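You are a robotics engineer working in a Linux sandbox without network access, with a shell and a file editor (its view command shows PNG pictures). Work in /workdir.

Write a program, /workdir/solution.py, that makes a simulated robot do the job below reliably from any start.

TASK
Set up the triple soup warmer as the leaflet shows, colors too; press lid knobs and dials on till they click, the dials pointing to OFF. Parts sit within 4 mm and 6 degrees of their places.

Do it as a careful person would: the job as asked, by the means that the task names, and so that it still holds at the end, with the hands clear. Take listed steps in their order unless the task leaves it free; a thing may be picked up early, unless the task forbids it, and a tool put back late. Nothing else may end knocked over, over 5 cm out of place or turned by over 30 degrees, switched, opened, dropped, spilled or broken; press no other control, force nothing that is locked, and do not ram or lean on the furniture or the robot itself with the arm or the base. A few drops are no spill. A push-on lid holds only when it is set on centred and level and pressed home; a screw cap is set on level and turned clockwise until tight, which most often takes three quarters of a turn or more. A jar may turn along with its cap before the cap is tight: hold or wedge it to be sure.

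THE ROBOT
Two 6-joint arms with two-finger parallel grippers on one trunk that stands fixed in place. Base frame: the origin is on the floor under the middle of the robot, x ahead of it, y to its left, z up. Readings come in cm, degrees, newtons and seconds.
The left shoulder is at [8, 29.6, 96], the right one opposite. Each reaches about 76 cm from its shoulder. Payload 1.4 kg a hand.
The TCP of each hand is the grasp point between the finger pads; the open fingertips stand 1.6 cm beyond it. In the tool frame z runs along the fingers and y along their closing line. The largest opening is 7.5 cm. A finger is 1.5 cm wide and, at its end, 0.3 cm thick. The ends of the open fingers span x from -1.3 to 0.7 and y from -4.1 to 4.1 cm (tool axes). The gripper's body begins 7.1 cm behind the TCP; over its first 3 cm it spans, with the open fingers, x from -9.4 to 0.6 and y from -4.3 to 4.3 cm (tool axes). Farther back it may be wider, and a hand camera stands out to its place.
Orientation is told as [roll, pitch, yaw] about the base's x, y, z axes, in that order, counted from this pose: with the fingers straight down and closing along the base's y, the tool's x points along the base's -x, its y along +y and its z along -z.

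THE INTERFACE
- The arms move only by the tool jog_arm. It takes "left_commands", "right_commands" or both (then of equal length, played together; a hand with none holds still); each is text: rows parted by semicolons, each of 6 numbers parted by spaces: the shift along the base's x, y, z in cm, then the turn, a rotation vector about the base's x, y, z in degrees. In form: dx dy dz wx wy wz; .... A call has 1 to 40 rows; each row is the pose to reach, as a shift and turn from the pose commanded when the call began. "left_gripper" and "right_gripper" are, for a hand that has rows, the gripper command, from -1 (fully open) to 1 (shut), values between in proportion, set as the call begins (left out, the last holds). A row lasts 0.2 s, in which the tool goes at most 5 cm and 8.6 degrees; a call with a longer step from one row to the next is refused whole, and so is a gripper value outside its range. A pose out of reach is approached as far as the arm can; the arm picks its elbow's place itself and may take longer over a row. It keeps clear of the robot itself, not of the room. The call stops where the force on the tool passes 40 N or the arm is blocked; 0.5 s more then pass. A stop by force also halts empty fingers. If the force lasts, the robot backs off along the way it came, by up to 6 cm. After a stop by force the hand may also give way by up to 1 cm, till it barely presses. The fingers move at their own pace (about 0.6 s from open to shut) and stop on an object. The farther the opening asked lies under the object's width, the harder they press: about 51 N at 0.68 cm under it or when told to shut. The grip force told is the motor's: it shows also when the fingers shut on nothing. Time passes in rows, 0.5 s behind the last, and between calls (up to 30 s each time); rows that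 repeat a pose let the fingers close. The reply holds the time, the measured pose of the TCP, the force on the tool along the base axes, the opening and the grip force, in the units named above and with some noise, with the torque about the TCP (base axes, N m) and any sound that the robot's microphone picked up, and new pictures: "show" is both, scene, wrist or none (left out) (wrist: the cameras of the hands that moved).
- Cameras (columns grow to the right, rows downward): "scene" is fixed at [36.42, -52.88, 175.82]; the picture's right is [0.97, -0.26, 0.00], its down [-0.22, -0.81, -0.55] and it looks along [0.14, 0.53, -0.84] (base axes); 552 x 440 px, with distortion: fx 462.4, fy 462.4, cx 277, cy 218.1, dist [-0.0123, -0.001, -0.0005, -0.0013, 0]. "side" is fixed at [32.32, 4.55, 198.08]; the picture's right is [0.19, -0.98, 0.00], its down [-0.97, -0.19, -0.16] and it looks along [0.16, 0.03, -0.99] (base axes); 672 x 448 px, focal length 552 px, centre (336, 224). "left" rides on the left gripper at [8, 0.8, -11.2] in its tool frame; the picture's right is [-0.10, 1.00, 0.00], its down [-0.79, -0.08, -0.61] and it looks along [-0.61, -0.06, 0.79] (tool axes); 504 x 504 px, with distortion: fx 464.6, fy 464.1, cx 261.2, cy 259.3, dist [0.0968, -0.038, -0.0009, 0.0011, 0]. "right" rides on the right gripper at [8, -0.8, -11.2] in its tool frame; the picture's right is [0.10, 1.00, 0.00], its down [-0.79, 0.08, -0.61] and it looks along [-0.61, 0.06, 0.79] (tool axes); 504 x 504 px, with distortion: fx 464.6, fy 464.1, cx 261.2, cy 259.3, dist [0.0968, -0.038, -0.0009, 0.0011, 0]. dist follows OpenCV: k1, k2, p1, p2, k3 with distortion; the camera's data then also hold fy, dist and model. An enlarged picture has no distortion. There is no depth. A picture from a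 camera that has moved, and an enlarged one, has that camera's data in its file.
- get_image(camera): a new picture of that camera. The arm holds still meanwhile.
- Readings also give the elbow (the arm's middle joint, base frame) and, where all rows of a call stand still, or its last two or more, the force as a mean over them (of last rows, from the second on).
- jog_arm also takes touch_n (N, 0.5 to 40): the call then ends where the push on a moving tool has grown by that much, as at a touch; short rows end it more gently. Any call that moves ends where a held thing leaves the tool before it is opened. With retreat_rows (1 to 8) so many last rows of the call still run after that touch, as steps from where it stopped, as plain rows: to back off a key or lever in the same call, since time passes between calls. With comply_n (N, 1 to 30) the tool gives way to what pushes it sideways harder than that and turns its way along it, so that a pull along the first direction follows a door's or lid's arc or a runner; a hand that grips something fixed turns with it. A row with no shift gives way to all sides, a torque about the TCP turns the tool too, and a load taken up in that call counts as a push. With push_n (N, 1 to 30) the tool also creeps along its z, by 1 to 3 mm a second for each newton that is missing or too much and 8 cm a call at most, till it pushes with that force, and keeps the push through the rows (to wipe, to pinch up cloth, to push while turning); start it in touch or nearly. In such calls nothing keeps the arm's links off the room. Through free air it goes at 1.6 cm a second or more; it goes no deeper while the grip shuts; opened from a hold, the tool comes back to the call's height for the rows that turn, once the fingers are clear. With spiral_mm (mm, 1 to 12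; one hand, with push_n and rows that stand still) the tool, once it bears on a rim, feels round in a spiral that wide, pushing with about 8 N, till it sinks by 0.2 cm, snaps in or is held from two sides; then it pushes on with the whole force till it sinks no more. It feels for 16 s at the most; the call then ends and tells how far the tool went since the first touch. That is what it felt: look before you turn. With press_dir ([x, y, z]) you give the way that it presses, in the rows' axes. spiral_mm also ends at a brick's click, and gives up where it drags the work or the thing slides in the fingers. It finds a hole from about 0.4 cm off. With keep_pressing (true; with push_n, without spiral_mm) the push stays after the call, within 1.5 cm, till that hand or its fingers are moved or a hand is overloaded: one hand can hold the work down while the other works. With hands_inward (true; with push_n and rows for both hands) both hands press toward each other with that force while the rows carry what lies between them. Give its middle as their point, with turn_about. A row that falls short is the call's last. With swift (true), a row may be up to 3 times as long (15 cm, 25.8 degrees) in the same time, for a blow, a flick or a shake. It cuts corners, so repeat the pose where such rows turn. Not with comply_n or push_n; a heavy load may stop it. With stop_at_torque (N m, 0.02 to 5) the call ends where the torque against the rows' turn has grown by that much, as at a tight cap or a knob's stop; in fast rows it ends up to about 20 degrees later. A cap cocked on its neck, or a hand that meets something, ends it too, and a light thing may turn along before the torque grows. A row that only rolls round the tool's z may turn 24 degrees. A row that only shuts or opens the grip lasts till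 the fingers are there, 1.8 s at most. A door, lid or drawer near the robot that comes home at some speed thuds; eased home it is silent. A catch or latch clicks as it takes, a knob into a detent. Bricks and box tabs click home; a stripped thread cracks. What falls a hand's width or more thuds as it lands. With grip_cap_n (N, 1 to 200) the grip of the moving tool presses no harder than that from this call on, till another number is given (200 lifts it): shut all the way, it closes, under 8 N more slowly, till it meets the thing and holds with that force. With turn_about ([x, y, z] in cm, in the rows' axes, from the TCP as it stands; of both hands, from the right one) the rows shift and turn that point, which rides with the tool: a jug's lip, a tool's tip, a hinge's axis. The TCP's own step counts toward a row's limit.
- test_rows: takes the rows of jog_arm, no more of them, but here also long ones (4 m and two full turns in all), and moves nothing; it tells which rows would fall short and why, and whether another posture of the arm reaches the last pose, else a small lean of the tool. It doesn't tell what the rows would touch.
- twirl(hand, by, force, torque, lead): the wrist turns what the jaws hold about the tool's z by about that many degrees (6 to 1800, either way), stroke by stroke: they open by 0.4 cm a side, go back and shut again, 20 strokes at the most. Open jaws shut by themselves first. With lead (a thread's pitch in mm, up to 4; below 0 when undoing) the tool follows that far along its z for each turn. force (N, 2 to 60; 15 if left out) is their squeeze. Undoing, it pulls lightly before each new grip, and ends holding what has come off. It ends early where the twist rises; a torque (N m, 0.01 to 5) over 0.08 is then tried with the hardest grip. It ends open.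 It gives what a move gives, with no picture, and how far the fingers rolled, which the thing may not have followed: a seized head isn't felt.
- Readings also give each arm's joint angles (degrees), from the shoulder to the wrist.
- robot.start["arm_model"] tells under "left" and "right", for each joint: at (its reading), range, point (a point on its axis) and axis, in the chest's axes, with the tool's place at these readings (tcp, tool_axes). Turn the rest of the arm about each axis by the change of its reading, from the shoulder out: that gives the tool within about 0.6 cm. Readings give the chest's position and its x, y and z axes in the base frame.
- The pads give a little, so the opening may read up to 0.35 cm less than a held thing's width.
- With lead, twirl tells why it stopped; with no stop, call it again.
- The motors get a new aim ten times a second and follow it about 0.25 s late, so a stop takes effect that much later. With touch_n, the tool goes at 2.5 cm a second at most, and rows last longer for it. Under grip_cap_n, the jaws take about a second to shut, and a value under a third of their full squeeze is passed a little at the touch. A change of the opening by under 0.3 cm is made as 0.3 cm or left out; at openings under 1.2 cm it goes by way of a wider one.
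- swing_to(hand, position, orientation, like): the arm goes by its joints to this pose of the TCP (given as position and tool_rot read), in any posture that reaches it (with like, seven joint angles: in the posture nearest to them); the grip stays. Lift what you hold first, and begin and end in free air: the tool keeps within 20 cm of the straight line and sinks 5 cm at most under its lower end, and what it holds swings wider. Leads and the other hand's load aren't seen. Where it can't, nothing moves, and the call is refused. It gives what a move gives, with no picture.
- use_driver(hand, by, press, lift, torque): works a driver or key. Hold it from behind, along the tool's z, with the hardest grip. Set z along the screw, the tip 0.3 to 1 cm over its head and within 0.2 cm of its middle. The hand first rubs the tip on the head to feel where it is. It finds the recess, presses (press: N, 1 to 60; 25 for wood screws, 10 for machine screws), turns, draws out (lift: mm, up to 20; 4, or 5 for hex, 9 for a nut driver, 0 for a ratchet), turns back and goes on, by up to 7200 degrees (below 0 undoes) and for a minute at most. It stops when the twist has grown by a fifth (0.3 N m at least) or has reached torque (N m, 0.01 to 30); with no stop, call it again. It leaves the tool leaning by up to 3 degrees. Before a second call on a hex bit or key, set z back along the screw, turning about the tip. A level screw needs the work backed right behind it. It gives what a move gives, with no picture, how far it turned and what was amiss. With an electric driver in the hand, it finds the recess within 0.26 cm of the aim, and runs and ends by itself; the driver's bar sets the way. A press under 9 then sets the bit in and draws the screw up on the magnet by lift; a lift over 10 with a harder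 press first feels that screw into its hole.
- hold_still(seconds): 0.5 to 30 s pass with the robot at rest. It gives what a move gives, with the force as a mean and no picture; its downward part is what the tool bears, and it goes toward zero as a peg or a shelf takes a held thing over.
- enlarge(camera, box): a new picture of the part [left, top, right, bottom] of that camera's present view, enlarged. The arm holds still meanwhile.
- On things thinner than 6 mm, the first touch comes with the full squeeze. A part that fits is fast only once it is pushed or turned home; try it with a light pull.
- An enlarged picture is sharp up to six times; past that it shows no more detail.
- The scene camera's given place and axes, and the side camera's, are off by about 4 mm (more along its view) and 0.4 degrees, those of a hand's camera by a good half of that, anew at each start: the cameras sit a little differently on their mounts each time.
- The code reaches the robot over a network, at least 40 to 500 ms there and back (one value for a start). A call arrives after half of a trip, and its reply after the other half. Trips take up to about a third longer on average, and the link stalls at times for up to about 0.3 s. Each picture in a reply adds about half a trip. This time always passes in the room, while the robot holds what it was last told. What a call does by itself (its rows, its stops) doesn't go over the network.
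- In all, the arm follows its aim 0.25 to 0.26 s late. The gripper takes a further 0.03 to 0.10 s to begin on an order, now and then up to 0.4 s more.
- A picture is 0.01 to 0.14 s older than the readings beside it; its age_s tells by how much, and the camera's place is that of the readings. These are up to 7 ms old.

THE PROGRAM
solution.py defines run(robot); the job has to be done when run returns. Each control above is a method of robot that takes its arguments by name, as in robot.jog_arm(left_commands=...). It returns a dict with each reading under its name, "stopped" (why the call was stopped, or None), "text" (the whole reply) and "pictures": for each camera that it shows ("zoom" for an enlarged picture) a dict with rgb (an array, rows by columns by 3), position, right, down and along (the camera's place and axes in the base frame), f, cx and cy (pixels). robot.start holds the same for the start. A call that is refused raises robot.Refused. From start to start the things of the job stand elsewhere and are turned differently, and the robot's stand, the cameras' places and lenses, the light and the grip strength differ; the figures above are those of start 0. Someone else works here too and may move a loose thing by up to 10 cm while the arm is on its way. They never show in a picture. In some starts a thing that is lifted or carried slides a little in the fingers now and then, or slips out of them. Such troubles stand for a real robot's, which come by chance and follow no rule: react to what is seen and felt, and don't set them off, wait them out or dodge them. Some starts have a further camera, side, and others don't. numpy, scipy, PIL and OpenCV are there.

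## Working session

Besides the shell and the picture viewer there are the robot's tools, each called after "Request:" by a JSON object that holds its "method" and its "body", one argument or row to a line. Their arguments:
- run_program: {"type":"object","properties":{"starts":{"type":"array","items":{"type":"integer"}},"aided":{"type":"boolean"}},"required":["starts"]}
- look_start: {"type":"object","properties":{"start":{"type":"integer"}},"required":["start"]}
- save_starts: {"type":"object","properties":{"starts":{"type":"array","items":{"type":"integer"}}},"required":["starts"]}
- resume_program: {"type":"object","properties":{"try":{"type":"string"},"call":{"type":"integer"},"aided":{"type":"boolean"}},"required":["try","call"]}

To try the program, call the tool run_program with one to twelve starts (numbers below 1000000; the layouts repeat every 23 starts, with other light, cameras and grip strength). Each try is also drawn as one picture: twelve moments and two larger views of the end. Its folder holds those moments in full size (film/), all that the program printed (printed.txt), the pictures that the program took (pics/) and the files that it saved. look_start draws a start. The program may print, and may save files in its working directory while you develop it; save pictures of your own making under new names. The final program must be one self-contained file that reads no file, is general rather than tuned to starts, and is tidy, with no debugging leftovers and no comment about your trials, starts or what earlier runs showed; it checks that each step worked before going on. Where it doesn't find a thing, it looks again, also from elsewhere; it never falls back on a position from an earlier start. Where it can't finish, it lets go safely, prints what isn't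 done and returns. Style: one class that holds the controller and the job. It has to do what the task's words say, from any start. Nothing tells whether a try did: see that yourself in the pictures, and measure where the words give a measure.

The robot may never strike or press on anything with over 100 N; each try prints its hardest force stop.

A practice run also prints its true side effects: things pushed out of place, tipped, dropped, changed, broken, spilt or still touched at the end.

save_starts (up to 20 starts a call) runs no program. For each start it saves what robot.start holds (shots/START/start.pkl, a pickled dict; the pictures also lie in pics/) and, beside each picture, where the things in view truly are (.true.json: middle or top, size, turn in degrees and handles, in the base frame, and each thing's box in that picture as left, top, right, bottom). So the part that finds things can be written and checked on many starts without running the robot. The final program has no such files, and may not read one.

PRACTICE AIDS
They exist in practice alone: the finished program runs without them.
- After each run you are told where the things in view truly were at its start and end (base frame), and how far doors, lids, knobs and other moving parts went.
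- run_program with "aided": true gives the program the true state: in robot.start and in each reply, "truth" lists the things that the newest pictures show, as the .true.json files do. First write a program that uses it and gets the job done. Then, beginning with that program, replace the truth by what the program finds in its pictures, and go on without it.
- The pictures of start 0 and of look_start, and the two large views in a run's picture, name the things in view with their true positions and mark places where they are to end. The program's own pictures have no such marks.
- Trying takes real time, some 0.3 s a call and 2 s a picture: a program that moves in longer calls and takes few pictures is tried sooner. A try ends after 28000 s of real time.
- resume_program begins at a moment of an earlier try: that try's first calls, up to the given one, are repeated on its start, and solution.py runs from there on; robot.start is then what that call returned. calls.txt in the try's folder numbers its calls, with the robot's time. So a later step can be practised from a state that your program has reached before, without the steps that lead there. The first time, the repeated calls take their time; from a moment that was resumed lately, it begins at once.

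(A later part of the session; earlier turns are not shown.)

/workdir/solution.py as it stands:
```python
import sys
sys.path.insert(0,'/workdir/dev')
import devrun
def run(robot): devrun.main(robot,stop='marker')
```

```bash
cd /workdir; cat src/e_motion.py; cat dev/devrun.py dev/mk.sh dev/dbg.py
```

```text
    # ------------------------------------------------------------ moving

    def joints(self, arm, poses):
        """The joint readings at which the hand truly has these poses."""
        back = at(8, 30 * arm.side, 96) @ inverse(arm.base.pose)
        return joints_for(arm.side, back @ poses @ inverse(arm.bend.pose @ arm.hand.pose)) - arm.flange.learnt

    def hand_at(self, arm, q):
        flange = at(-8, -30 * arm.side, -96) @ forward(arm.side, q + arm.flange.learnt)
        return arm.base.pose @ flange @ arm.bend.pose @ arm.hand.pose

    def send(self, arm, aims, **options):
        """Plays commanded joint angles as rows, and returns what the robot said."""
        said = ""
        for first in range(0, len(aims), 40):
            origin, batch = forward(arm.side, arm.aim), aims[first:first + 40]
            rows = ";".join(" ".join(f"{v:.4f}" for v in between(origin, forward(arm.side, aim))) for aim in batch)
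            reply = self.robot.jog_arm(**{arm.name + "_commands": rows}, **options)
            self.take_reading(arm, reply)
            arm.aim, said = batch[-1], said + reply["text"]
            if reply["stopped"]:
                arm.aim = arm.q + lead_for(arm.side, arm.q, -arm.force)
                raise RuntimeError(reply["stopped"])
        return said

    def ease_aim(self, arm, aim, seconds=0.4, stay=0):
        """Takes the joints' aims to these, with no regard to where the arm is."""
        far = between(forward(arm.side, arm.aim), forward(arm.side, aim))
        count = int(max(seconds / 0.2, np.linalg.norm(far[:3]) / 3, np.linalg.norm(far[3:]) / 5)) + 1
        return self.send(arm, list(np.linspace(arm.aim, aim, count + 1)[1:]) + [aim] * stay)

    def glide(self, arm, legs, speed=1.0, free=True, **options):
        """Follows legs of joint angles, easing each in and out and leading the joints through their friction."""
        if np.abs(arm.aim - arm.q - arm.sag).max() > 2.5:
            self.ease_aim(arm, arm.q + arm.sag)
        aims, q, lead, way = [], arm.q, arm.aim - arm.q, np.zeros(6)
        for leg in legs:
            leg = np.vstack([q, leg])
            poses = [forward(arm.side, point) for point in leg]
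            moves = np.array([between(a, b) for a, b in zip(poses, poses[1:])])
            rows = np.max([np.linalg.norm(moves[:, :3], axis=1) / 3.3, np.linalg.norm(moves[:, 3:], axis=1) / 5.5,
                           np.abs(np.diff(leg, axis=0)).max(1) / 9], axis=0)
            length = np.r_[0, np.cumsum(rows + 1e-6)]
            share = np.linspace(0, 1, int(1.5 * length[-1] / speed) + 3)
            track = np.array([np.interp(share ** 2 * (3 - 2 * share) * length[-1], length, joint) for joint in leg.T]).T
            for i, point in enumerate(track):
                ahead = track[min(i + 2, len(track) - 1)] - track[max(i - 1, 0)]
                way = np.where(np.abs(ahead) > 0.02, np.sign(ahead), way)
                wanted = np.where(way == 0, lead, arm.sag + way * FRICTION)
                lead = lead + np.clip((wanted - lead) * (0.7 if i == 0 else 1), -1.3, 1.3)
                aims.append(point + lead)
            q = leg[-1]
        said = self.send(arm, aims, **options)
        if free:
            if np.linalg.norm(between(arm.read, forward(arm.side, q)) / ([2] * 3 + [5] * 3)) > 1:
                arm.aim = arm.q + lead_for(arm.side, arm.q, -arm.force)
                raise RuntimeError(f"the {arm.name} hand fell short of its goal")
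            arm.sag = np.clip(arm.sag + 0.4 * np.abs(way) * (q - arm.q), -2.5, 2.5)
        return said

    def set_grip(self, arm, gap):
        self.send(arm, [arm.aim], **{arm.name + "_gripper": float(np.clip(1 - gap / 3.75, -1, 1))})

    def within_reach(self, arm, pose, pivot):
        """The pose, tipped about the pivot by a few degrees where the joints need that."""
        for angle in (0, 1, 2, 3, 4, 5, 6, 8):
            tipped = screw(np.r_[0, 0, 0, -angle * pose[:3, 1]], pivot) @ pose
            if joint_room(self.joints(arm, tipped)) > 0:
                return tipped
        raise RuntimeError(f"the {arm.name} hand can't reach that far")

    def move_straight(self, arm, pose, speed=0.6, free=True):
        poses = straight_line(self.world(arm.hand), pose)
        q = self.joints(arm, poses)
        q += np.sign(q[-1] - arm.q) * BACKLASH * (np.abs(q[-1] - arm.q) > 0.2)
        return self.glide(arm, [np.clip(q, *(JOINT_RANGE + [[-1], [1]]))], speed, free)

    def steer(self, arm, pose, point, tolerance, tries=4):
        """Small corrections until a point that rides with the hand is where this pose puts it; returns the miss."""
        weights = np.array([1, 1, 0.4, 0.035, 0.035, 0.03])
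        for left in range(tries, -1, -1):
            hand = self.world(arm.hand)
            error = between(hand @ at(*point), pose @ at(*point))
            if not left or np.linalg.norm(weights * error) < tolerance:
                return np.linalg.norm(error[:2])
            moves = weights[:, None] * (lever(hand[:3, :3] @ point) @ joint_twists(arm.side, arm.q))
            damping = np.diag(np.array([0.1, 0.12, 0.06, 0.01, 0.01, 0.005]) ** 2)
            step = np.linalg.solve(moves.T @ moves + damping, moves.T @ (weights * error))
            step = np.where(np.abs(step) < 0.06, 0, step + np.sign(step) * BACKLASH + arm.slack)
            self.glide(arm, [np.clip(arm.q + step, *(JOINT_RANGE + [[-1], [1]]))])

    def push(self, arm, pose, force, seconds=0.4, stay=1):
        """Leans toward a pose with this further force."""
        q = self.joints(arm, pose)
        return self.ease_aim(arm, q + arm.sag + lead_for(arm.side, q, force), seconds, stay)

    # ------------------------------------------------------------ planning ways

    def obstacles(self, arm, without=None):
        """Solids to keep clear of: the things, the table, the leaflet, the room's right side and the other arm."""
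        solids = [s for thing in self.present() if thing is not without and thing is not arm.load
                  for s in placed(thing.shape.bulk, self.world(thing))]
        if "warmer" in self.boards:
            solids += placed([LEAFLET_SPACE], self.world(self.boards["warmer"]))
        return solids + ROOM + [s for other in self.arms if other is not arm for s in self.arm_solids(other)]

    def finger_cloud(self, gap):
        return np.vstack([finger.cloud + (0, side * gap / 2, 0) for finger, side in zip(FINGERS, (1, -1))])

    def raised(self, arm, q, height):
        """Joint angles that take the hand up to a height: straight while they can, then by the shoulder."""
        path, pose = [q], self.hand_at(arm, q)
        while pose[2, 3] < height - 0.3:
            above = self.joints(arm, at(z=1) @ pose)
            if joint_room(above) < min(4, joint_room(q)):
                above = q - [0, 1.2, 0, 0, 0, 0]
            q, pose = above, self.hand_at(arm, above)
            path.append(q)

    def travel(self, arm, pose, gap=None):
        """Goes up, across and down to a pose, by the lowest way that keeps clear."""
        goal, solids = self.joints(arm, pose), self.obstacles(arm)
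        cloud = np.vstack([arm.cloud, self.finger_cloud(max(arm.gap, gap or 0))]
                          + ([carry(arm.load.pose, arm.load.shape.cloud)] if arm.load else []))
        lowest, ways = min(pose[2, 3], self.world(arm.hand)[2, 3]), []
        ends = gaps(solids, np.array([self.hand_at(arm, arm.q), pose]), cloud).min(0)
        for height in lowest + np.arange(0, 26, 2.5):
            up, down = self.raised(arm, arm.q, height), self.raised(arm, goal, height)[::-1]
            count = int(np.abs(down[0] - up[-1]).max() / 1.5) + 2
            across = np.linspace(up[-1], down[0], count)
            poses = np.array([self.hand_at(arm, q) for q in np.vstack([up, across, down])])
            near = [np.linalg.norm(poses[:, :2, 3] - poses[i, :2, 3], axis=1) for i in (0, -1)]
            needed = np.min([np.full(len(poses), 2.2)] + [end - 0.3 + 0.6 * far for end, far in zip(ends, near)], axis=0)
            spare = (gaps(solids, poses, cloud).min(0) - needed).min()
            ways.append((spare, [leg[1:] for leg in (up, across, down) if len(leg) > 1]))
            if spare > 0:
                break
        spare, legs = max(ways, key=lambda way: way[0])
        if spare < -1.2:
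            raise RuntimeError(f"there is no clear way for the {arm.name} hand")
        options = {} if gap is None else {arm.name + "_gripper": float(1 - gap / 3.75)}
        self.glide(arm, legs, 0.8 if arm.load else 1.0, **options)

    def rise(self, arm, height):
        self.glide(arm, [self.raised(arm, arm.q, self.world(arm.hand)[2, 3] + height)[1:]], 0.5)

    def park(self, arm):
        pose = rigid(pointing(*PARKS[arm.name][1]), PARKS[arm.name][0])
        if np.linalg.norm(self.world(arm.hand)[:3, 3] - pose[:3, 3]) > 4:
            self.travel(arm, pose)
"""Dev wrapper: logs, overlays, checkpoints."""
import sys,os,pickle,time,json,traceback,glob
sys.path.insert(0,'/workdir/dev')
import job
from dbg import *
class Rob:
    def __init__(s,r,n=0): s.r=r;s.start=r.start;s.n=n;s.Refused=r.Refused;s.t=r.start.get('t',0);s.real=0
    def __getattr__(s,k):
        def f(**kw):
            t0=time.time();s.n+=1;rep=getattr(s.r,k)(**kw);s.real+=time.time()-t0;s.t=rep.get('t',s.t);s.last=rep
            for l in rep['text'].split('\n'):
                if not l.startswith(('left','right','t:','chest')) and k=='jog_arm' and l.strip(): print('    TEXT',s.n,l[:200])
            return rep
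        return f
def ps(T): return '[%.2f %.2f %.2f | %.1f %.1f %.1f]'%(*T[:3,3],*turn_vector(T[:3,:3]))
class Dev(SoupWarmerJob):
    stop=None;keep=False
    def __init__(s,robot): os.makedirs('o',exist_ok=True);s.moves=[];s.cur=None;super().__init__(Rob(robot))
    def log(s,*a): print('%d t%.0f'%(s.robot.n,s.robot.t),*a,flush=True)
    def take_view(s,camera,around=None,size=11):
        s.flush();v=super().take_view(camera,around,size);v.pic=s.robot.last['pictures'][camera.name if around is None else 'zoom'];v.rgb=v.pic['rgb'];v.n=s.robot.n;v.notes=[];s.cur=v;return v
    def flush(s):
        v=s.cur;s.cur=None
        if v is None: return
        v.blockers=s.blockers(v.camera);a=[a for a in s.arms if a.camera is v.camera]
        cv2.imwrite('o/%03d.jpg'%v.n,overlay(s,v,s.present()+(a[0].fingers if a else []),1.5),[1,88])
        if 'warmer' in s.boards:
            W=s.boards['warmer'];arm=a[0] if a else next((x for x in s.arms if x.load),s.arms[0])
            pickle.dump(dict(n=v.n,cam=v.camera.name,pic={k:x for k,x in v.pic.items() if k!='rgb'},eye=s.relative(v.camera,W),hand=s.relative(arm.hand,W),gap=arm.gap,q=1,held=arm.load and arm.load.kind,
                things=[(t.name,t.kind,s.relative(t,W)) for t in s.present()]),open('o/%03d.pkl'%v.n,'wb'))
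    def note(s,view,thing,fit):
        if fit: view.notes.append('%s%.0f'%(thing.kind[:2],fit.quality*100)+('' if fit.good else '!'))
        return super().note(view,thing,fit)
    def study(s,view,focus=()):
        r=super().study(view,focus);x=''
        if focus:
            f=focus[-1];o=focus[0] if len(focus)>1 else f.parent
            x='| %s %s sd%s'%(f.name,ps(s.relative(f,o)),s.doubt(f,o)[:3].round(2))+(' inhand '+ps(f.pose) if any(a.load is f for a in s.arms) else '')
        s.log('  see',view.camera.name,' '.join(view.notes),x);return r
    def send(s,arm,aims,**o):
        s.flush();q0,a0=arm.q,arm.aim
        try: return super().send(arm,aims,**o)
        finally: s.moves.append(dict(n=s.robot.n,side=arm.side,q0=q0,a0=a0,aims=np.array(aims),q=arm.q,sag=arm.sag,load=arm.load and arm.load.kind,F=arm.force,who=sys._getframe(2).f_code.co_name))
    def steer(s,arm,pose,point,tol,tries=4):
        n=s.robot.n;e=lambda:between(s.world(arm.hand)@at(*point),pose@at(*point));e0=e();r=super().steer(arm,pose,point,tol,tries);s.log('  steer',s.robot.n-n,e0,'->',e());return r
    def push(s,arm,pose,force,*a,**k):
        r=super().push(arm,pose,force,*a,**k);s.log('  push',force,'F',arm.force,'off',between(pose,s.world(arm.hand)));return r
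    def insert(s,arm,hand,drop,depth,press):
        r=super().insert(arm,hand,drop,depth,press);s.log('  insert',r,'off',between(hand(0)@arm.load.pose,s.world(arm.load)),'F',arm.force);return r
    def set_grip(s,arm,gap): super().set_grip(arm,gap);s.log('  grip',gap,'->',arm.gap)
    def pick(s,part,m):
        G=levelled(s.world(part))@m.grasp;P=levelled(s.world(m.target[0])@m.target[1])@m.grasp
        az=lambda T:np.degrees(np.arctan2(-T[0,1],T[1,1]))
        s.log('PICK',part.name,ps(s.world(part)),m.arm.name,'cost %.1f tilt %.0f az %.0f->%.0f drop %.1f'%(m.cost,np.degrees(np.arccos(-G[2,2])),az(G),az(P),m.drop),'to',P[:3,3],'final' if m.final else 'RELAY')
        return super().pick(part,m)
    def is_seated(s,part,seat,arm):
        r=super().is_seated(part,seat,arm);s.log('SEATED' if r else 'NOT SEATED',part.name,ps(inverse(seat.pose)@s.relative(part,seat.parent)));return r
    def find_board(s,view,group,beside):
        super().find_board(view,group,beside);s.log('board',group[0].name,not group[0].lost,ps(group[0].pose),' '.join(view.notes));view.notes=[]
    def next_pair(s,parts,seats):
        s.flush();r=s.robot;s.robot=None;pickle.dump((r.n,s.__dict__),open('ck_%d.pkl'%r.n,'wb'));s.robot=r
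        s.log('CHECKPOINT',parts[0].kind,'real %.0f cpu %.0f'%(r.real,time.process_time()))
        if Dev.stop==parts[0].kind: raise SystemError('stop')
        return super().next_pair(parts,seats)
def main(robot,resume=None,stop=None):
    Dev.stop=stop
    if resume:
        n,d=pickle.load(open(glob.glob('/workdir/runs/'+resume)[0],'rb'));J=Dev.__new__(Dev);J.__dict__.update(d);J.robot=Rob(robot,n);os.makedirs('o',exist_ok=True);J.survey=lambda:None
        J.survey=None;del J.survey;Dev.survey=lambda s:None
        for t in J.things: t.shape=SHAPES[t.kind]
        for s in J.seats: s.pose=at(*LEAFLET[s.kind][COLOURS.index(s.colour)])
    else: J=Dev(robot);Dev.survey=SoupWarmerJob.survey
    try: J.run()
    except Exception: traceback.print_exc(file=sys.stdout)
    J.flush();pickle.dump(J.moves,open('moves.pkl','wb'))
    J.log('END real %.0f cpu %.0f'%(J.robot.real,time.process_time()),'joint offsets',[a.flange.learnt for a in J.arms])
    if 'warmer' in J.boards: print('warmer',ps(J.boards['warmer'].pose))
#!/bin/bash
# usage: mk.sh "resume='009*/ck_20.pkl',stop='marker'"
cd /workdir && python3 dev/build.py && cat > solution.py <<F
import sys
sys.path.insert(0,'/workdir/dev')
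import devrun
def run(robot): devrun.main(robot,$1)
F
python3 -c "import sys;sys.path.insert(0,'dev');import devrun"
import numpy as np,cv2
from job import *
np.set_printoptions(precision=2,suppress=True,linewidth=200)
def overlay(J,view,things,sc=1,gamma=.75,spacing=6):
    im=(255*(np.clip(view.rgb[:,:,::-1],0,255)/255.)**gamma).astype(np.uint8)
    im=cv2.resize(im,None,fx=sc,fy=sc,interpolation=cv2.INTER_CUBIC)
    for t in things:
        P,D=J.visible_edges(view,t,spacing)
        if not len(P): continue
        uv,n,_=edge_motion(view.lens,P,D,P[0]);o,w=edges_across(view,uv,n,3);ok=((w>.15)&(np.abs(o)<1)).any(1)
        for u,nn,k in zip(uv,n,ok):
            tt=np.array([nn[1],-nn[0]])*1.3;a=((u+.5)*sc-.5-tt)*16;b=((u+.5)*sc-.5+tt)*16
            cv2.line(im,tuple(a.astype(int)),tuple(b.astype(int)),(0,255,0) if k else (255,0,255),1,cv2.LINE_AA,4)
    return im
```

```bash
cd /workdir; cat src/f_job.py
```

```text
    # ------------------------------------------------------------ finding things

    def add_thing(self, name, kind, parent, pose):
        thing = self.add_frame(name, parent, pose, np.zeros(6), kind=kind, shape=SHAPES[kind], lost=True,
                               sightings=0, tints=[], pointer_seen=False, seat=None)
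        self.things.append(thing)
        return thing

    def find_board(self, view, group, beside):
        """Searches a picture for a board with its parts: the warmer anywhere, the others around it."""
        board = group[0]
        if beside is None:
            self.reset(board, None, at(60, 12, TABLE), [8, 22, 0.01, 0.02, 0.02, 8])
        else:
            self.reset(board, None, levelled(self.world(self.boards["warmer"])) @ at(*beside),
                       [3, 4, 0.01, 0.02, 0.02, 4] if board.kind == "rack" else [5, 7, 0.01, 0.02, 0.02, 9])
        for part in group[1:]:
            self.reset(part, board, part.home[1], [0.3, 0.3, 0.02, 0.3, 0.3, 90 if part.kind == "dial" else 2])
        for slack, needed in (([0.5] * 3 + [1] * 3, 0.2), (GROUP_SLACK, 0.42)):
            view.blockers = self.blockers(view.camera) + [s for t in group for s in placed(t.shape.solids, self.world(t))]
            fit = self.fit(view, group, slack, needed=needed)
            if not (fit and fit.good and fit.count > 150):
                return
            self.accept(fit)
        self.boards[board.name] = board
        for thing in group:
            thing.lost = False
        view.blockers = self.blockers(view.camera)
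        for thing in group:
            self.note(view, thing, self.accept(self.fit(view, [thing])))

    def outlooks(self):
        """Pictures of the table: from the fixed cameras, then from the hands in several places."""
        for camera in self.fixed:
            yield self.take_view(camera)
        for name, position, angles in OUTLOOKS:
            arm = self.use_arm(name)
            self.travel(arm, rigid(pointing(*angles), position), 7.5)
            yield self.take_view(arm.camera)

    def use_arm(self, name):
        for arm in self.arms:
            if arm.name != name:
                self.park(arm)
        return next(arm for arm in self.arms if arm.name == name)

    def survey(self):
        """Finds the boards and their parts, and shows each hand the table so that its errors become known."""
        groups = []
        for name, (kind, beside, parts) in BOARDS.items():
            group = [self.add_thing(name, kind, None, np.eye(4))]
            for part_kind, x, y in parts:
                group.append(self.add_thing(part_kind, part_kind, group[0], at(x, y, TRAY)))
                group[-1].home = group[0], group[-1].pose
            groups.append((group, beside))
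        for arm in self.arms:
            self.park(arm)
        for view in self.outlooks():
            self.study(view)
            for group, beside in groups:
                close = group[0].kind != "rack" or view.camera.parent is not None
                if group[0].lost and close and (beside is None or "warmer" in self.boards):
                    self.find_board(view, group, beside)
            if len(self.boards) == len(BOARDS) and all(self.doubt(arm.bend, None)[3:].max() < 1 for arm in self.arms):
                break
        missing = [name for name in BOARDS if name not in self.boards]
        if missing:
            raise RuntimeError("I didn't find the " + " and the ".join(missing))
        for arm in self.arms:
            self.park(arm)
        for board in self.boards.values():
            for camera in self.fixed:
                self.study(self.take_view(camera, self.world(board)[:3, 3] + 3 * UP, 19))

    def search(self, part):
        """Finds a part that isn't where it was, in the fixed cameras and then from the hands."""
        raise RuntimeError(f"I can't find the {part.name}")

    # ------------------------------------------------------------ choosing grasps

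    def grasp_costs(self, arm, part, pose, grasps, lift):
        """The cost of each grasp with the part at this pose, from joint limits and clearance."""
        rule, hands = HANDLING[part.kind], (pose @ grasps).reshape(-1, 4, 4)
        q = self.joints(arm, hands)
        room = np.minimum(joint_room(q), joint_room(self.joints(arm, at(z=lift) @ hands)))
        costs, usable = np.full(len(hands), np.inf), (room > 3) & (np.abs(q[:, 5]) < 85)
        if usable.any():
            solids = self.obstacles(arm, part)
            fingers = gaps(solids, hands[usable], self.finger_cloud(rule.opening), 1.2)
            body = gaps(solids, hands[usable], arm.cloud, 2.2)
            cost = (np.maximum(0, 16 - room[usable]) ** 2 / 80 + (q[usable, 5] / 55) ** 2 + ((q[usable, 4] - 90) / 35) ** 2
                    + 2 * ((1.2 - fingers) ** 2).sum(0) + 1.5 * ((2.2 - body) ** 2).sum(0))
            costs[usable] = np.where((fingers.min(0) > 0.1) & (body.min(0) > 0.35), cost, np.inf)
        return costs.reshape(grasps.shape[:-2])

    def plan(self, part, source, target, arms, any_turn=False):
        """The cheapest way for one hand to take a part from one place to another; places are (parent, pose, depth)."""
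        rule, best = HANDLING[part.kind], Record(cost=np.inf)
        grasps, tilts = grasps_for(rule)
        start, end = (levelled(self.world(parent) @ pose) for parent, pose, _ in (source, target))
        turns = (0, 180) if rule.symmetry == 180 else (0,)
        for arm in arms:
            taking = self.grasp_costs(arm, part, start, grasps, source[2] + 1) + ((tilts - 20) / 30) ** 2
            for drop, spin in [(d, s) for d in (rule.drops if target[2] else (0.05,)) for s in turns]:
                if taking.min() + drop >= best.cost:
                    break
                putting = self.grasp_costs(arm, part, end @ at(z=drop, yaw=spin), grasps, target[2] + 1.5 - drop) + 1.5 * drop
                free = any_turn or not rule.symmetry
                total = taking + (putting.min(2, keepdims=True) if free else putting)
                index = np.unravel_index(total.argmin(), total.shape)
                if total[index] < best.cost:
                    extra = 360 / total.shape[2] * (putting[index[:2]].argmin() - index[2]) if free else spin
                    best = Record(cost=total[index], arm=arm, grasp=grasps[index], drop=drop, source=source,
                                  target=(target[0], target[1] @ at(yaw=extra), target[2]))
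        return best

    def place_of(self, part):
        rule = HANDLING[part.kind]
        held_in = rule.flat or part.parent.kind not in ("tray", "rack") if part.parent else False
        return part.parent, part.pose, rule.entry * held_in

    def free_spots(self, part, near):
        """Places where a part can be set down for a while, well apart and the nearest to a point first."""
        rule = HANDLING[part.kind]
        if rule.flat:
            return [(*part.home, rule.entry)]
        spots, inset = [], min(2.1, np.abs(part.shape.cloud[:, 0]).max() + 0.3) if part.kind != "crock" else 4
        for tray in (board for board in self.boards.values() if board.kind == "tray"):
            poses = np.array([at(x, y, TRAY) for x in np.linspace(inset - 14, 14 - inset, 13)
                              for y in np.linspace(inset - 13.5, 13.5 - inset, 13)])
            solids = [s for t in self.present() if t is not part and t is not tray for s in placed(t.shape.bulk, self.world(t))]
            clear = gaps(solids, self.world(tray) @ poses, part.shape.cloud, 2.5).min(0)
            spots += [(np.linalg.norm(carry(self.world(tray), pose[:3, 3])[:2] - near[:2]) - 4 * room, tray, pose)
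                      for pose, room in zip(poses, clear) if room > 0.7]
        chosen = []
        for _, tray, pose in sorted(spots, key=lambda spot: spot[0]):
            if all(other is not tray or np.linalg.norm(pose[:2, 3] - taken[:2, 3]) > 3.5 for other, taken, _ in chosen):
                chosen.append((tray, pose, 0))
        return chosen

    def next_move(self, part, seat):
        """Straight to the seat if a hand can do that well, else by way of a spot on a tray."""
        source, target = self.place_of(part), (seat.parent, seat.pose, HANDLING[part.kind].entry)
        best = self.plan(part, source, target, self.arms)
        best.final, total = True, best.cost
        if total > 9:
            for spot in self.free_spots(part, np.array([30, 10]))[:4]:
                for spin in (-40, 0, 40) if part.kind == "dial" else (0,):
                    turned = heading(self.relative(seat.parent, spot[0])) + spin
                    stop = (spot[0], spot[1] @ at(yaw=turned * (part.kind == "dial")), spot[2])
                    onward = self.plan(part, stop, target, self.arms).cost + 3
                    first = self.plan(part, source, stop, self.arms) if onward < total else Record(cost=np.inf)
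                    if first.cost + onward < total:
                        best, total = first, first.cost + onward
                        best.final = False
        if not np.isfinite(total):
            raise RuntimeError(f"no hand can take the {part.name} to its place")
        return best

    # ------------------------------------------------------------ picking and placing

    def pick(self, part, move):
        """Looks at the part from just above, grips and lifts it. Returns False if it has to be planned anew."""
        arm, rule, expected = self.use_arm(move.arm.name), HANDLING[part.kind], self.world(part)

        def hand(height):
            pose = at(z=height) @ levelled(self.world(part)) @ move.grasp
            return self.within_reach(arm, pose, pose[:3, 3])

        over = part.shape.cloud[:, 2].max() - rule.tips
        self.travel(arm, hand(min(over, 2.5) + 1.2), rule.opening)
        if not any(self.look(arm, [part])) and not any(self.look(None, [part], 2)):
            part.lost = True
            return False
        shift = between(expected, self.world(part))
        if np.linalg.norm(shift[:3]) > 1.5 or abs(shift[5]) > 12:
            return False
        self.steer(arm, hand(min(over, 2.5) + 1.2), PAD, 0.35, 2)
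        self.move_straight(arm, hand(0.25))
        self.look(arm, [part])
        if self.steer(arm, hand(0), PAD, 0.11) > 0.4:
            raise RuntimeError(f"the fingers didn't come round the {part.name}")
        self.set_grip(arm, 0)
        if not -0.55 < arm.gap - rule.width < 0.35:
            self.loosen(part, self.jump_of(part))
            raise RuntimeError(f"the grip on the {part.name} failed")
        self.take_up(arm, part, move.grasp)
        self.rise(arm, move.source[2] + 2)
        self.check_load(arm, 1)
        return True

    def take_up(self, arm, part, grasp):
        """From now on the part rides in the hand, centred between the pads."""
        self.loosen(part, [0.08, 0.08, 0.03, 0.7, 0.7, 1.5])
        self.hang(part, arm.hand)
        arm.load, part.seat = part, None
        across, middle = part.pose[1, :3], carry(grasp, PAD)
        self.loosen(part, 0.15 ** 2 * np.outer(*[np.r_[across, 0, 0, 0]] * 2))
        row = across @ lever(middle)[:3] @ self.drift_from(part, arm.hand)
        self.observe(row[None], [-carry(part.pose, middle)[1]], [0.08])

    def check_load(self, arm, fixed, also=()):
        """Measures the part in the hand, and against the things named."""
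        part = arm.load
        self.loosen(part, self.jump_of(part) * 0.06 ** 2)
        if arm.gap < HANDLING[part.kind].width - 0.7:
            raise RuntimeError(f"the {part.name} has left the fingers")
        return any(self.look(arm, [*also, part], fixed))

    def place(self, part, move):
        """Carries the held part over its place, lines it up, and sets it in or presses it home."""
        arm, rule, (parent, pose, depth) = move.arm, HANDLING[part.kind], move.target

        def hand(height):
            goal = at(z=height) @ levelled(self.world(parent) @ pose)
            return self.within_reach(arm, goal @ inverse(part.pose), goal[:3, 3])

        self.travel(arm, hand(depth + 2.2))
        self.check_load(arm, 1, [parent])
        for attempt in range(4):
            if depth:
                self.line_up(arm, hand, depth + 0.5, parent)
            if self.insert(arm, hand, move.drop, depth, rule.press and move.final):
                break
            self.move_straight(arm, hand(depth + 1.2))
            self.check_load(arm, 2, [parent])
        else:
            raise RuntimeError(f"the {part.name} doesn't go in")
        self.let_go(arm, parent, pose)

    def line_up(self, arm, hand, height, parent):
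        self.move_straight(arm, hand(height))
        for _ in range(3):
            self.check_load(arm, 2, [parent])
            foot = arm.load.pose[:3, 3]
            miss = np.linalg.norm(carry(hand(height), foot) - self.world(arm.load)[:3, 3])
            self.steer(arm, hand(height), foot, 0.085, 5)
            if miss < 0.4:
                return

    def height_left(self, arm, pose):
        foot = arm.load.pose[:3, 3]
        return self.world(arm.load)[2, 3] - carry(pose, foot)[2]

    def insert(self, arm, hand, drop, depth, press):
        """Lowers the part into its seat, jiggling it under a light push if it catches on the rim."""
        pose = hand(0 if press else drop)
        self.move_straight(arm, pose, 0.3, free=False)
        for side in ((0, 0), (2.5, 0), (0, 2), (-2.5, 0), (0, -2), (0, 0)):
            if self.height_left(arm, pose) < min(0.3 + 0.1 * depth, 0.6) + 0.3 * press:
                break
            self.push(arm, pose, np.r_[side, -3.0])
        else:
            return False
        if press:
            for force in (12, 22, 32):
                if "click" in self.push(arm, pose, -force * UP, 0.6, 2).lower():
                    break
            self.push(arm, pose, -1 * UP)
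        return True

    def let_go(self, arm, parent, pose):
        part, rule = arm.load, HANDLING[arm.load.kind]
        self.set_grip(arm, rule.opening)
        now = self.relative(part, parent)
        arm.load = None
        self.reset(part, parent, at(*pose[:3, 3], heading(now)), [0.25, 0.25, 0.25, 2, 2, 4])
        self.rise(arm, min(part.shape.cloud[:, 2].max() - rule.tips, 2.5) + 1.5)

    def is_seated(self, part, seat, arm):
        """Looks whether the part sits in its seat, well within the tolerance."""
        if not any(self.look(arm, [seat.parent, part], 2)):
            part.lost = True
            return False
        rule, error = HANDLING[part.kind], inverse(seat.pose) @ self.relative(part, seat.parent)
        turned = abs(wrap(heading(error), rule.symmetry)) if rule.symmetry else 0
        if np.linalg.norm(error[:2, 3]) > 0.35 or abs(error[2, 3]) > 0.3 or lean(error) > 5 or turned > 5:
            return False
        self.rest_on(part, seat.pose)
        return True

    # ------------------------------------------------------------ the job

    def recover(self):
        """After a mishap: sets down what a hand still holds, and gets the hands clear."""
        for arm in self.arms:
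            if arm.load:
                raise SystemError("holding")

    def fit_part(self, part, seat):
        for _ in range(8):
            try:
                if part.lost:
                    self.search(part)
                move = self.next_move(part, seat)
                if not self.pick(part, move):
                    continue
                self.place(part, move)
                if not move.final:
                    part.lost = not any(self.look(move.arm, [part]))
                    self.rest_on(part, move.target[1])
                elif self.is_seated(part, seat, move.arm):
                    part.seat, seat.part = seat, part
                    return
            except RuntimeError as mishap:
                print(f"{part.name}: {mishap}")
                self.recover()

    def name_colours(self, parts):
        """Of three parts the reddest is red, the greenest green and the other cream."""
        for part in parts:
            if not part.tints:
                self.look(None, [part], 2)
        if not all(part.tints for part in parts):
            raise RuntimeError(f"I couldn't see the colour of each {parts[0].kind}")
        for colour, part in zip(("green", "cream", "red"), sorted(parts, key=lambda p: np.median(p.tints))):
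            part.colour, part.name = colour, f"{colour} {part.kind}"

    def next_pair(self, parts, seats):
        """Shares the seats out among the parts, and returns the pair that is easiest now."""
        costs = np.full((len(parts), len(seats)), 1e4)
        for i, part in enumerate(parts):
            for j, seat in enumerate(seats):
                if part.kind not in COLOURED or part.colour == seat.colour:
                    target = (seat.parent, seat.pose, HANDLING[part.kind].entry)
                    costs[i, j] = min(self.plan(part, self.place_of(part), target, self.arms).cost, 30 + i)
        i, j = min(zip(*linear_sum_assignment(costs)), key=lambda pair: costs[pair])
        return parts[i], seats[j]

    def do_step(self, kind):
        """One step of the leaflet."""
        parts = [thing for thing in self.things if thing.kind == kind]
        if not any(seat.kind == kind for seat in self.seats):
            if kind in COLOURED:
                self.name_colours(parts)
            below = [seat.part for seat in self.seats if seat.kind == STACKED_ON.get(kind)] or [self.boards["warmer"]] * 3
            self.seats += [Record(kind=kind, parent=parent, pose=at(*spot), colour=colour, part=None, tried=False)
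                           for parent, spot, colour in zip(below, LEAFLET[kind], COLOURS)]
        while True:
            seats = [s for s in self.seats if s.kind == kind and s.parent and not s.tried]
            if not seats:
                return
            part, seat = self.next_pair([p for p in parts if p.seat is None], seats)
            self.fit_part(part, seat)
            seat.tried = True

    def run(self):
        self.survey()
        for kind in LEAFLET:
            self.do_step(kind)
        for arm in self.arms:
            self.park(arm)


def run(robot):
    SoupWarmerJob(robot).run()
```

Request:
{"method": "run_program", "body": {
  "starts": [0]
}}

```text
start 0: the program ran to its end; ended at 185 s after 101 calls; force stops 0; side effects: warmer dial is still touched; picture: runs/009_start0/film.png
truly, at the start (base frame, cm): warmer base middle [64.3, 18.0, 77.6], turned -90.0 degrees; small cream crock middle [63.9, 49.6, 78.4], turned -88.0 degrees; small crock lid middle [63.7, -13.2, 76.8], turned -90.0 degrees; lid rest middle [46.1, 35.9, 78.9], turned -88.0 degrees; potato soup marker middle [47.0, 0.9, 76.7], turned -88.0 degrees; small red crock middle [49.1, 62.8, 78.4], turned -88.0 degrees; small crock lid middle [49.3, -26.8, 76.8], turned -90.0 degrees; lid rest middle [46.3, 28.9, 78.9], turned -88.0 degrees; chili soup marker middle [46.6, 14.9, 76.7], turned -88.0 degrees; small green crock middle [63.5, 63.2, 78.4], turned -88.0 degrees; small crock lid middle [63.7, -26.8, 76.8], turned -90.0 degrees; lid rest middle [46.5, 21.9, 78.9], turned -88.0 degrees; pea soup marker middle [46.8, 7.9, 76.7], turned -88.0 degrees; steel spoon cup middle [49.5, 49.3, 78.8], turned -88.0 degrees; black lid knob middle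 [52.0, -9.0, 76.0], turned -90.0 degrees; white heat dial middle [46.0, -9.0, 75.7], turned -65.0 degrees
truly, at the end (base frame, cm): warmer base middle [64.3, 18.0, 77.6], turned -90.0 degrees; small cream crock middle [63.9, 49.6, 78.4], turned -88.0 degrees; small crock lid middle [63.7, -13.2, 76.8], turned -90.0 degrees; lid rest middle [46.1, 35.9, 78.9], turned -88.0 degrees; potato soup marker middle [47.0, 0.9, 76.7], turned -88.0 degrees; small red crock middle [49.1, 62.8, 78.4], turned -88.0 degrees; small crock lid middle [49.3, -26.8, 76.8], turned -90.0 degrees; lid rest middle [46.3, 28.9, 78.9], turned -88.0 degrees; chili soup marker middle [46.6, 14.9, 76.7], turned -88.0 degrees; small green crock middle [63.5, 63.2, 78.4], turned -88.0 degrees; small crock lid middle [63.7, -26.8, 76.8], turned -90.0 degrees; lid rest middle [46.5, 21.9, 78.9], turned -88.0 degrees; pea soup marker middle [46.8, 7.9, 76.7], turned -88.0 degrees; steel spoon cup middle [49.5, 49.3, 78.8], turned -88.0 degrees; black lid knob middle [52.0, -9.0, 76.0], turned -90.0 degrees; white heat dial middle [55.2, 14.6, 78.5], turned -89.0 degrees
ded pose is now the measured one
Traceback (most recent call last):
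  File "/workdir/dev/job.py", line 1356, in fit_part
    self.place(part, move)
    ~~~~~~~~~~^^^^^^^^^^^^
  File "/workdir/dev/job.py", line 1281, in place
    if self.insert(arm, hand, move.drop, depth, rule.press and move.final):
       ~~~~~~~~~~~^^^^^^^^^^^^^^^^^^^^^^^^^^^^^^^^^^^^^^^^^^^^^^^^^^^^^^^^
  File "/workdir/dev/devrun.py", line 49, in insert
    r=super().insert(arm,hand,drop,depth,press);s.log('  insert',r,'off',between(hand(0)@arm.load.pose,s.world(arm.load)),'F',arm.force);return r
  File "/workdir/dev/job.py", line 1315, in insert
    if "click" in self.push(arm, pose, -force * UP, 0.6, 2).lower():
                  ~~~~~~~~~^^^^^^^^^^^^^^^^^^^^^^^^^^^^^^^^
  File "/workdir/dev/devrun.py", line 47, in push
    r=super().push(arm,pose,force,*a,**k);s.log('  push',force,'F',arm.force,'off',between(pose,s.world(arm.hand)));return r
  File "/workdir/dev/job.py", line 1001, in push
    return self.ease_aim(arm, q + arm.sag + lead_for(arm.side, q, force), seconds, stay)
           ~~~~~~~~~~~~~^^^^^^^^^^^^^^^^^^^^^^^^^^^^^^^^^^^^^^^^^^^^^^^^^^^^^^^^^^^^^^^^
  File "/workdir/dev/job.py", line 936, in ease_aim
    return self.send(arm, list(np.linspace(arm.aim, aim, count + 1)[1:]) + [aim] * stay)
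           ~~~~~~~~~^^^^^^^^^^^^^^^^^^^^^^^^^^^^^^^^^^^^^^^^^^^^^^^^^^^^^^^^^^^^^^^^^^^^
  File "/workdir/dev/devrun.py", line 42, in send
    try: return super().send(arm,aims,**o)
                ~~~~~~~~~~~~^^^^^^^^^^^^^^
  File "/workdir/dev/job.py", line 929, in send
    raise RuntimeError(reply["stopped"])
RuntimeError: stopped in row 5 (right hand): the arm was blocked; the commanded pose is now the measured one

During handling of the above exception, another exception occurred:

Traceback (most recent call last):
  File "/workdir/dev/devrun.py", line 73, in main
    try: J.run()
         ~~~~~^^
  File "/workdir/dev/job.py", line 1408, in run
    self.do_step(kind)
    ~~~~~~~~~~~~^^^^^^
  File "/workdir/dev/job.py", line 1402, in do_step
    self.fit_part(part, seat)
    ~~~~~~~~~~~~~^^^^^^^^^^^^
  File "/workdir/dev/job.py", line 1365, in fit_part
    self.recover()
    ~~~~~~~~~~~~^^
  File "/workdir/dev/job.py", line 1346, in recover
    raise SystemError("holding")
SystemError: holding
101 t185 END real 234 cpu 43 joint offsets [array([-0.02,  0.95, -0.08,  0.45,  0.08,  5.74]), array([ 0.15,  0.94, -0.65,  3.57,  1.35, -1.22])]
warmer [64.17 17.92 74.00 | 0.0 -0.0 0.0]
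```

```bash
cd /workdir; cut -c1-260 runs/009_start0/printed.txt | head -150
```

```text
3 t5   see scene  
3 t5 board warmer True [64.99 17.96 74.00 | 0.0 0.0 -0.3] wa77
3 t5 board crock tray True [57.21 56.76 74.00 | -0.0 0.0 1.7] cr64 cr61 cr71 cu81
3 t5 board lid tray True [57.00 -19.81 74.00 | -0.0 -0.0 -0.1] li94 li94 li97 di55 di64 di68
4 t5   see side wa78 li86 cr80 li100 cr83 cr77 li89 cu81 di80 di83 
6 t11   see left wa80 li78 
6 t11 board rack True [46.70 18.70 74.00 | -0.0 0.0 1.4] wa80 li78 ra51 re70 re61 ma76 ma93 ma82
9 t21   see right li82 li98 li82 wa94 di76 di75 kn77 kn76 kn71 ma85 ra78 
11 t25   see scene wa90 re52 re57 re62 ra77 ma92 ma87 
12 t25   see side wa87 re66 re63 re56 li100 cr55 kn81 
13 t25   see scene cr82 wa97 cr84 cr82 re60 cu74 
14 t25   see side cr89 cr85 cr80 wa91 re68 re52 
15 t25   see scene li97 li96 li98 wa96 di80 di80 kn70 kn68 
16 t25   see side li95 li98 li96 wa78 di76 di72 
17 t25   see scene wa93 re58 re57 re56 ra53 ma75 
18 t25   see side wa83 re65 re54 re60 ra28! di76 
18 t25 CHECKPOINT dial real 35 cpu 8
18 t25 PICK dial [45.80 -13.71 74.80 | -0.0 -0.0 -38.2] left cost 2.7 tilt 26 az -46->-8 drop 0.1 to [54.53 28.24 79.73] final
21 t45   see left li74 li65 di67 li62 di81 kn81 di58 | dial [-10.50 6.21 0.81 | 0.1 0.0 -38.8] sd[0.1  0.12 0.02]
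22 t47   steer 1 [ 0.14 -0.28  0.49 -0.99 -0.01 -0.7 ] -> [-0.27  0.07 -0.27  0.22  0.76 -0.24]
24 t48   see left di82 li62 li70 kn76 kn89 di76 di66 | dial [-10.50 6.21 0.81 | 0.1 0.1 -39.0] sd[0.1  0.12 0.02]
28 t54   steer 4 [ 0.24  0.04 -0.01 -0.28 -0.55 -0.12] -> [ 0.05 -0.08 -0.16 -0.12 -0.45  0.12]
29 t55   grip 0 -> 2.91
31 t57   see left li80 di82 li71 kn71 li67 di62 di50 | dial [0.48 0.02 2.24 | -10.8 -153.1 3.0] sd[0.1  0.05 0.1 ] inhand [0.48 0.02 2.24 | -10.8 -153.1 3.0]
33 t66   see left wa87 di54 | dial [-9.39 9.89 7.31 | -0.7 0.3 -0.8] sd[0.08 0.04 0.06] inhand [0.49 0.02 2.25 | -10.1 -152.8 2.9]
34 t66   see scene re59 re68 re59 cu59 ra70 cr91 wa93 di71 | dial [-9.30 9.87 7.25 | -0.8 0.2 -0.8] sd[0.03 0.03 0.04] inhand [0.45 0.01 2.30 | -10.2 -152.7 2.8]
36 t69   see left re72 wa82 di67 | dial [-9.72 10.26 5.41 | 0.1 -0.5 -1.3] sd[0.11 0.04 0.07] inhand [0.56 0.00 2.11 | -8.6 -153.3 2.7]
37 t69   see scene re56 re55 re67 cu46! ra68 wa94 di93 | dial [-9.54 10.22 5.30 | 0.3 -1.0 -1.3] sd[0.03 0.03 0.03] inhand [0.46 -0.00 2.28 | -8.6 -153.7 3.0]
40 t76   steer 3 [ 0.14 -0.12  0.05 -0.28  0.97  1.27] -> [ 0.05  0.01  0.09  0.28  0.78 -0.12]
42 t79   push [ -0.  -0. -12.] F [ 0.6  0.6 10.9] off [-0.17  0.01 -0.1   0.22  0.45  0.09]
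    TEXT 43 heard: snap
43 t81   push [ -0.  -0. -22.] F [-1.4  0.3 19. ] off [-0.44  0.   -0.47  0.19  1.17  0.07]
44 t82   push [ -0.  -0. -32.] F [-0.1  0.1 27.7] off [-0.98  0.   -1.26  0.17  2.41  0.04]
45 t84   push [-0. -0. -1.] F [-0.2  0.   2.4] off [-0.03 -0.01 -0.05  0.15  0.19 -0.05]
45 t84   insert True off [-0.03  0.   -0.05  0.15  0.19 -0.05] F [-0.2  0.   2.4]
46 t85   grip 4.6 -> 4.59
48 t87   see left re100 wa86 di80 | dial [-9.49 10.15 3.68 | 0.2 1.0 0.3] sd[0.09 0.04 0.08]
49 t87   see scene re56 re58 re65 ra81 cu25! wa94 di84 | dial [-9.42 10.13 3.63 | -0.2 0.8 0.2] sd[0.03 0.03 0.04]
49 t87 SEATED dial [-0.00 0.04 0.02 | -0.0 0.2 0.3]
49 t87 CHECKPOINT dial real 108 cpu 23
49 t87 PICK dial [45.74 -9.00 74.80 | 0.2 0.4 26.0] left cost 3.7 tilt 26 az 2->-24 drop 0.1 to [54.45 14.81 79.72] final
51 t99   see left li75 li76 kn81 kn83 kn85 ma52 di81 | dial [-10.50 10.99 0.80 | 0.2 0.5 25.8] sd[0.13 0.1  0.02]
51 t99   steer 0 [-0.09 -0.28 -0.27  0.02  0.25 -0.43] -> [-0.09 -0.28 -0.27  0.02  0.25 -0.43]
53 t102   see left li71 kn67 kn78 li76 ra59 di72 | dial [-10.51 10.99 0.80 | 0.2 0.4 25.8] sd[0.13 0.1  0.02]
54 t104   steer 1 [ 0.08 -0.29 -0.11 -0.43 -0.43 -0.03] -> [ 0.05 -0.04  0.05  0.03 -0.12 -0.03]
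55 t106   grip 0 -> 2.82
57 t107   see left li68 li76 kn79 kn77 kn74 di76 di63 | dial [0.59 -0.01 1.92 | -30.0 -149.8 7.1] sd[0.12 0.07 0.11] inhand [0.59 -0.01 1.92 | -30.0 -149.8 7.1]
59 t115   see left wa87 di78 | dial [-9.35 -3.77 7.70 | -0.3 -0.0 -0.3] sd[0.09 0.05 0.06] inhand [0.61 -0.01 1.89 | -29.6 -149.6 6.7]
60 t115   see scene re73 re45 re62 ra61 ma66 ma94 wa94 di44! | dial [-9.35 -3.77 7.70 | -0.3 -0.0 -0.3] sd[0.09 0.05 0.06] inhand [0.61 -0.01 1.89 | -29.6 -149.6 6.7]
62 t118   see left wa78 di68 | dial [-9.39 -3.44 5.50 | -0.2 -0.2 -0.4] sd[0.07 0.04 0.05] inhand [0.62 -0.01 1.85 | -29.4 -149.8 6.5]
63 t118   see scene re71 re52 ra72 ma72 re52 ma98 wa93 di77 | dial [-9.18 -3.57 5.16 | -3.5 -6.4 -0.3] sd[0.04 0.08 0.11] inhand [0.57 -0.04 2.26 | -31.2 -156.3 3.9]
68 t126   steer 5 [-0.22  0.17  0.19  3.49  6.37  0.25] -> [ 0.03 -0.   -0.07  1.58  4.63  0.2 ]
70 t130   push [ -0.  -0. -12.] F [0.5 0.1 8.3] off [-0.15  0.09 -0.27  0.13  0.41  0.34]
71 t131   push [ -0.  -0. -22.] F [-1.2  1.3 20.1] off [-0.44  0.14 -0.54  0.16  1.08  0.26]
    TEXT 72 heard: snap
72 t133   push [ -0.  -0. -32.] F [-1.3  1.1 26.9] off [-0.95  0.28 -1.45  0.48  2.39  0.35]
73 t135   push [-0. -0. -1.] F [-1.2  0.4  0.4] off [-0.09  0.02 -0.26 -0.04  0.53  0.45]
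73 t135   insert True off [-0.11  0.02 -0.26 -0.04  0.53  0.45] F [-1.2  0.4  0.4]
74 t136   grip 4.6 -> 4.62
76 t137   see left wa86 di75 | dial [-9.39 -3.40 3.63 | -1.7 -0.3 2.9] sd[0.08 0.05 0.08]
77 t137   see scene re74 re45 ra58 ma70 ma91 re25! wa94 di78 | dial [-9.40 -3.41 3.62 | -1.6 -0.1 2.9] sd[0.03 0.04 0.04]
77 t137 SEATED dial [0.00 0.02 0.01 | -0.3 -0.1 3.0]
77 t137 CHECKPOINT dial real 165 cpu 35
77 t137 PICK dial [45.78 -18.61 74.81 | -0.0 0.1 69.0] right cost 4.5 tilt 29 az 61->-8 drop 0.1 to [54.43  1.16 79.71] final
80 t151   see right li93 li80 kn75 wa77 kn82 kn63 di74 | dial [-10.50 1.41 0.81 | -0.1 0.2 69.3] sd[0.11 0.11 0.01]
81 t154   steer 1 [-0.33  0.12  0.59  0.19 -1.62  0.87] -> [-0.1   0.02  0.24 -0.44 -1.93 -0.6 ]
83 t155   see right li96 li81 kn77 kn80 wa55 kn85 di72 | dial [-10.50 1.40 0.81 | -0.1 0.3 69.5] sd[0.11 0.11 0.01]
83 t155   steer 0 [ 0.03 -0.01 -0.03  0.04 -0.33 -0.03] -> [ 0.03 -0.01 -0.03  0.04 -0.33 -0.03]
84 t157   grip 0 -> 2.91
86 t158   see right li89 li95 kn85 kn73 wa63 kn80 di83 | dial [0.59 -0.00 2.06 | -10.6 -150.3 2.9] sd[0.1  0.05 0.1 ] inhand [0.59 -0.00 2.06 | -10.6 -150.3 2.9]
88 t168   see right li94 wa87 di80 | dial [-9.60 -17.22 6.08 | -1.7 1.1 0.0] sd[0.07 0.04 0.05] inhand [0.62 -0.01 2.03 | -10.7 -149.9 2.3]
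89 t168   see scene ra47 li93 ma56 ma75 wa97 di78 | dial [-9.58 -17.23 6.07 | -1.7 1.0 0.0] sd[0.03 0.03 0.04] inhand [0.61 -0.01 2.05 | -10.7 -150.0 2.3]
91 t171   see right li93 wa81 di72 | dial [-9.54 -16.84 5.48 | -0.0 0.4 0.3] sd[0.05 0.03 0.04] inhand [0.62 -0.00 2.04 | -11.0 -149.9 2.5]
92 t171   see scene ra50 li93 ma54 ma78 wa98 di74 | dial [-9.55 -16.83 5.49 | -0.0 0.4 0.3] sd[0.03 0.03 0.03] inhand [0.63 -0.00 2.03 | -11.0 -150.0 2.5]
97 t179   steer 5 [ 0.15 -0.07 -0.14  0.01 -0.4  -0.27] -> [ 0.27  0.15  0.11  0.07 -0.45 -0.06]
99 t182   push [ -0.  -0. -12.] F [-0.7 -0.7 10.6] off [-0.33 -0.17 -0.35 -0.42  0.71  0.02]
    TEXT 100 heard: snap
100 t184   push [ -0.  -0. -22.] F [-1.1  0.8 18.7] off [-0.52 -0.18 -0.84 -0.47  1.33  0.14]
    TEXT 101 stops so far: 1
    TEXT 101 stopped in row 5 (right hand): the arm was blocked; the commanded pose is now the measured one
dial: stopped in row 5 (right hand): the arm was blocked; the commanded pose is now the measured one
Traceback (most recent call last):
  File "/workdir/dev/job.py", line 1356, in fit_part
    self.place(part, move)
    ~~~~~~~~~~^^^^^^^^^^^^
  File "/workdir/dev/job.py", line 1281, in place
    if self.insert(arm, hand, move.drop, depth, rule.press and move.final):
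       ~~~~~~~~~~~^^^^^^^^^^^^^^^^^^^^^^^^^^^^^^^^^^^^^^^^^^^^^^^^^^^^^^^^
  File "/workdir/dev/devrun.py", line 49, in insert
    r=super().insert(arm,hand,drop,depth,press);s.log('  insert',r,'off',between(hand(0)@arm.load.pose,s.world(arm.load)),'F',arm.force);return r
  File "/workdir/dev/job.py", line 1315, in insert
    if "click" in self.push(arm, pose, -force * UP, 0.6, 2).lower():
                  ~~~~~~~~~^^^^^^^^^^^^^^^^^^^^^^^^^^^^^^^^
  File "/workdir/dev/devrun.py", line 47, in push
    r=super().push(arm,pose,force,*a,**k);s.log('  push',force,'F',arm.force,'off',between(pose,s.world(arm.hand)));return r
  File "/workdir/dev/job.py", line 1001, in push
    return self.ease_aim(arm, q + arm.sag + lead_for(arm.side, q, force), seconds, stay)
           ~~~~~~~~~~~~~^^^^^^^^^^^^^^^^^^^^^^^^^^^^^^^^^^^^^^^^^^^^^^^^^^^^^^^^^^^^^^^^
  File "/workdir/dev/job.py", line 936, in ease_aim
    return self.send(arm, list(np.linspace(arm.aim, aim, count + 1)[1:]) + [aim] * stay)
           ~~~~~~~~~^^^^^^^^^^^^^^^^^^^^^^^^^^^^^^^^^^^^^^^^^^^^^^^^^^^^^^^^^^^^^^^^^^^^
  File "/workdir/dev/devrun.py", line 42, in send
    try: return super().send(arm,aims,**o)
                ~~~~~~~~~~~~^^^^^^^^^^^^^^
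  File "/workdir/dev/job.py", line 929, in send
    raise RuntimeError(reply["stopped"])
RuntimeError: stopped in row 5 (right hand): the arm was blocked; the commanded pose is now the measured one

During handling of the above exception, another exception occurred:

Traceback (most recent call last):
  File "/workdir/dev/devrun.py", line 73, in main
    try: J.run()
         ~~~~~^^
  File "/workdir/dev/job.py", line 1408, in run
    self.do_step(kind)
    ~~~~~~~~~~~~^^^^^^
  File "/workdir/dev/job.py", line 1402, in do_step
    self.fit_part(part, seat)
    ~~~~~~~~~~~~~^^^^^^^^^^^^
  File "/workdir/dev/job.py", line 1365, in fit_part
    self.recover()
    ~~~~~~~~~~~~^^
  File "/workdir/dev/job.py", line 1346, in recover
    raise SystemError("holding")
SystemError: holding
101 t185 END real 234 cpu 43 joint offsets [array([-0.02,  0.95, -0.08,  0.45,  0.08,  5.74]), array([ 0.15,  0.94, -0.65,  3.57,  1.35, -1.22])]
warmer [64.17 17.92 74.00 | 0.0 -0.0 0.0]
```

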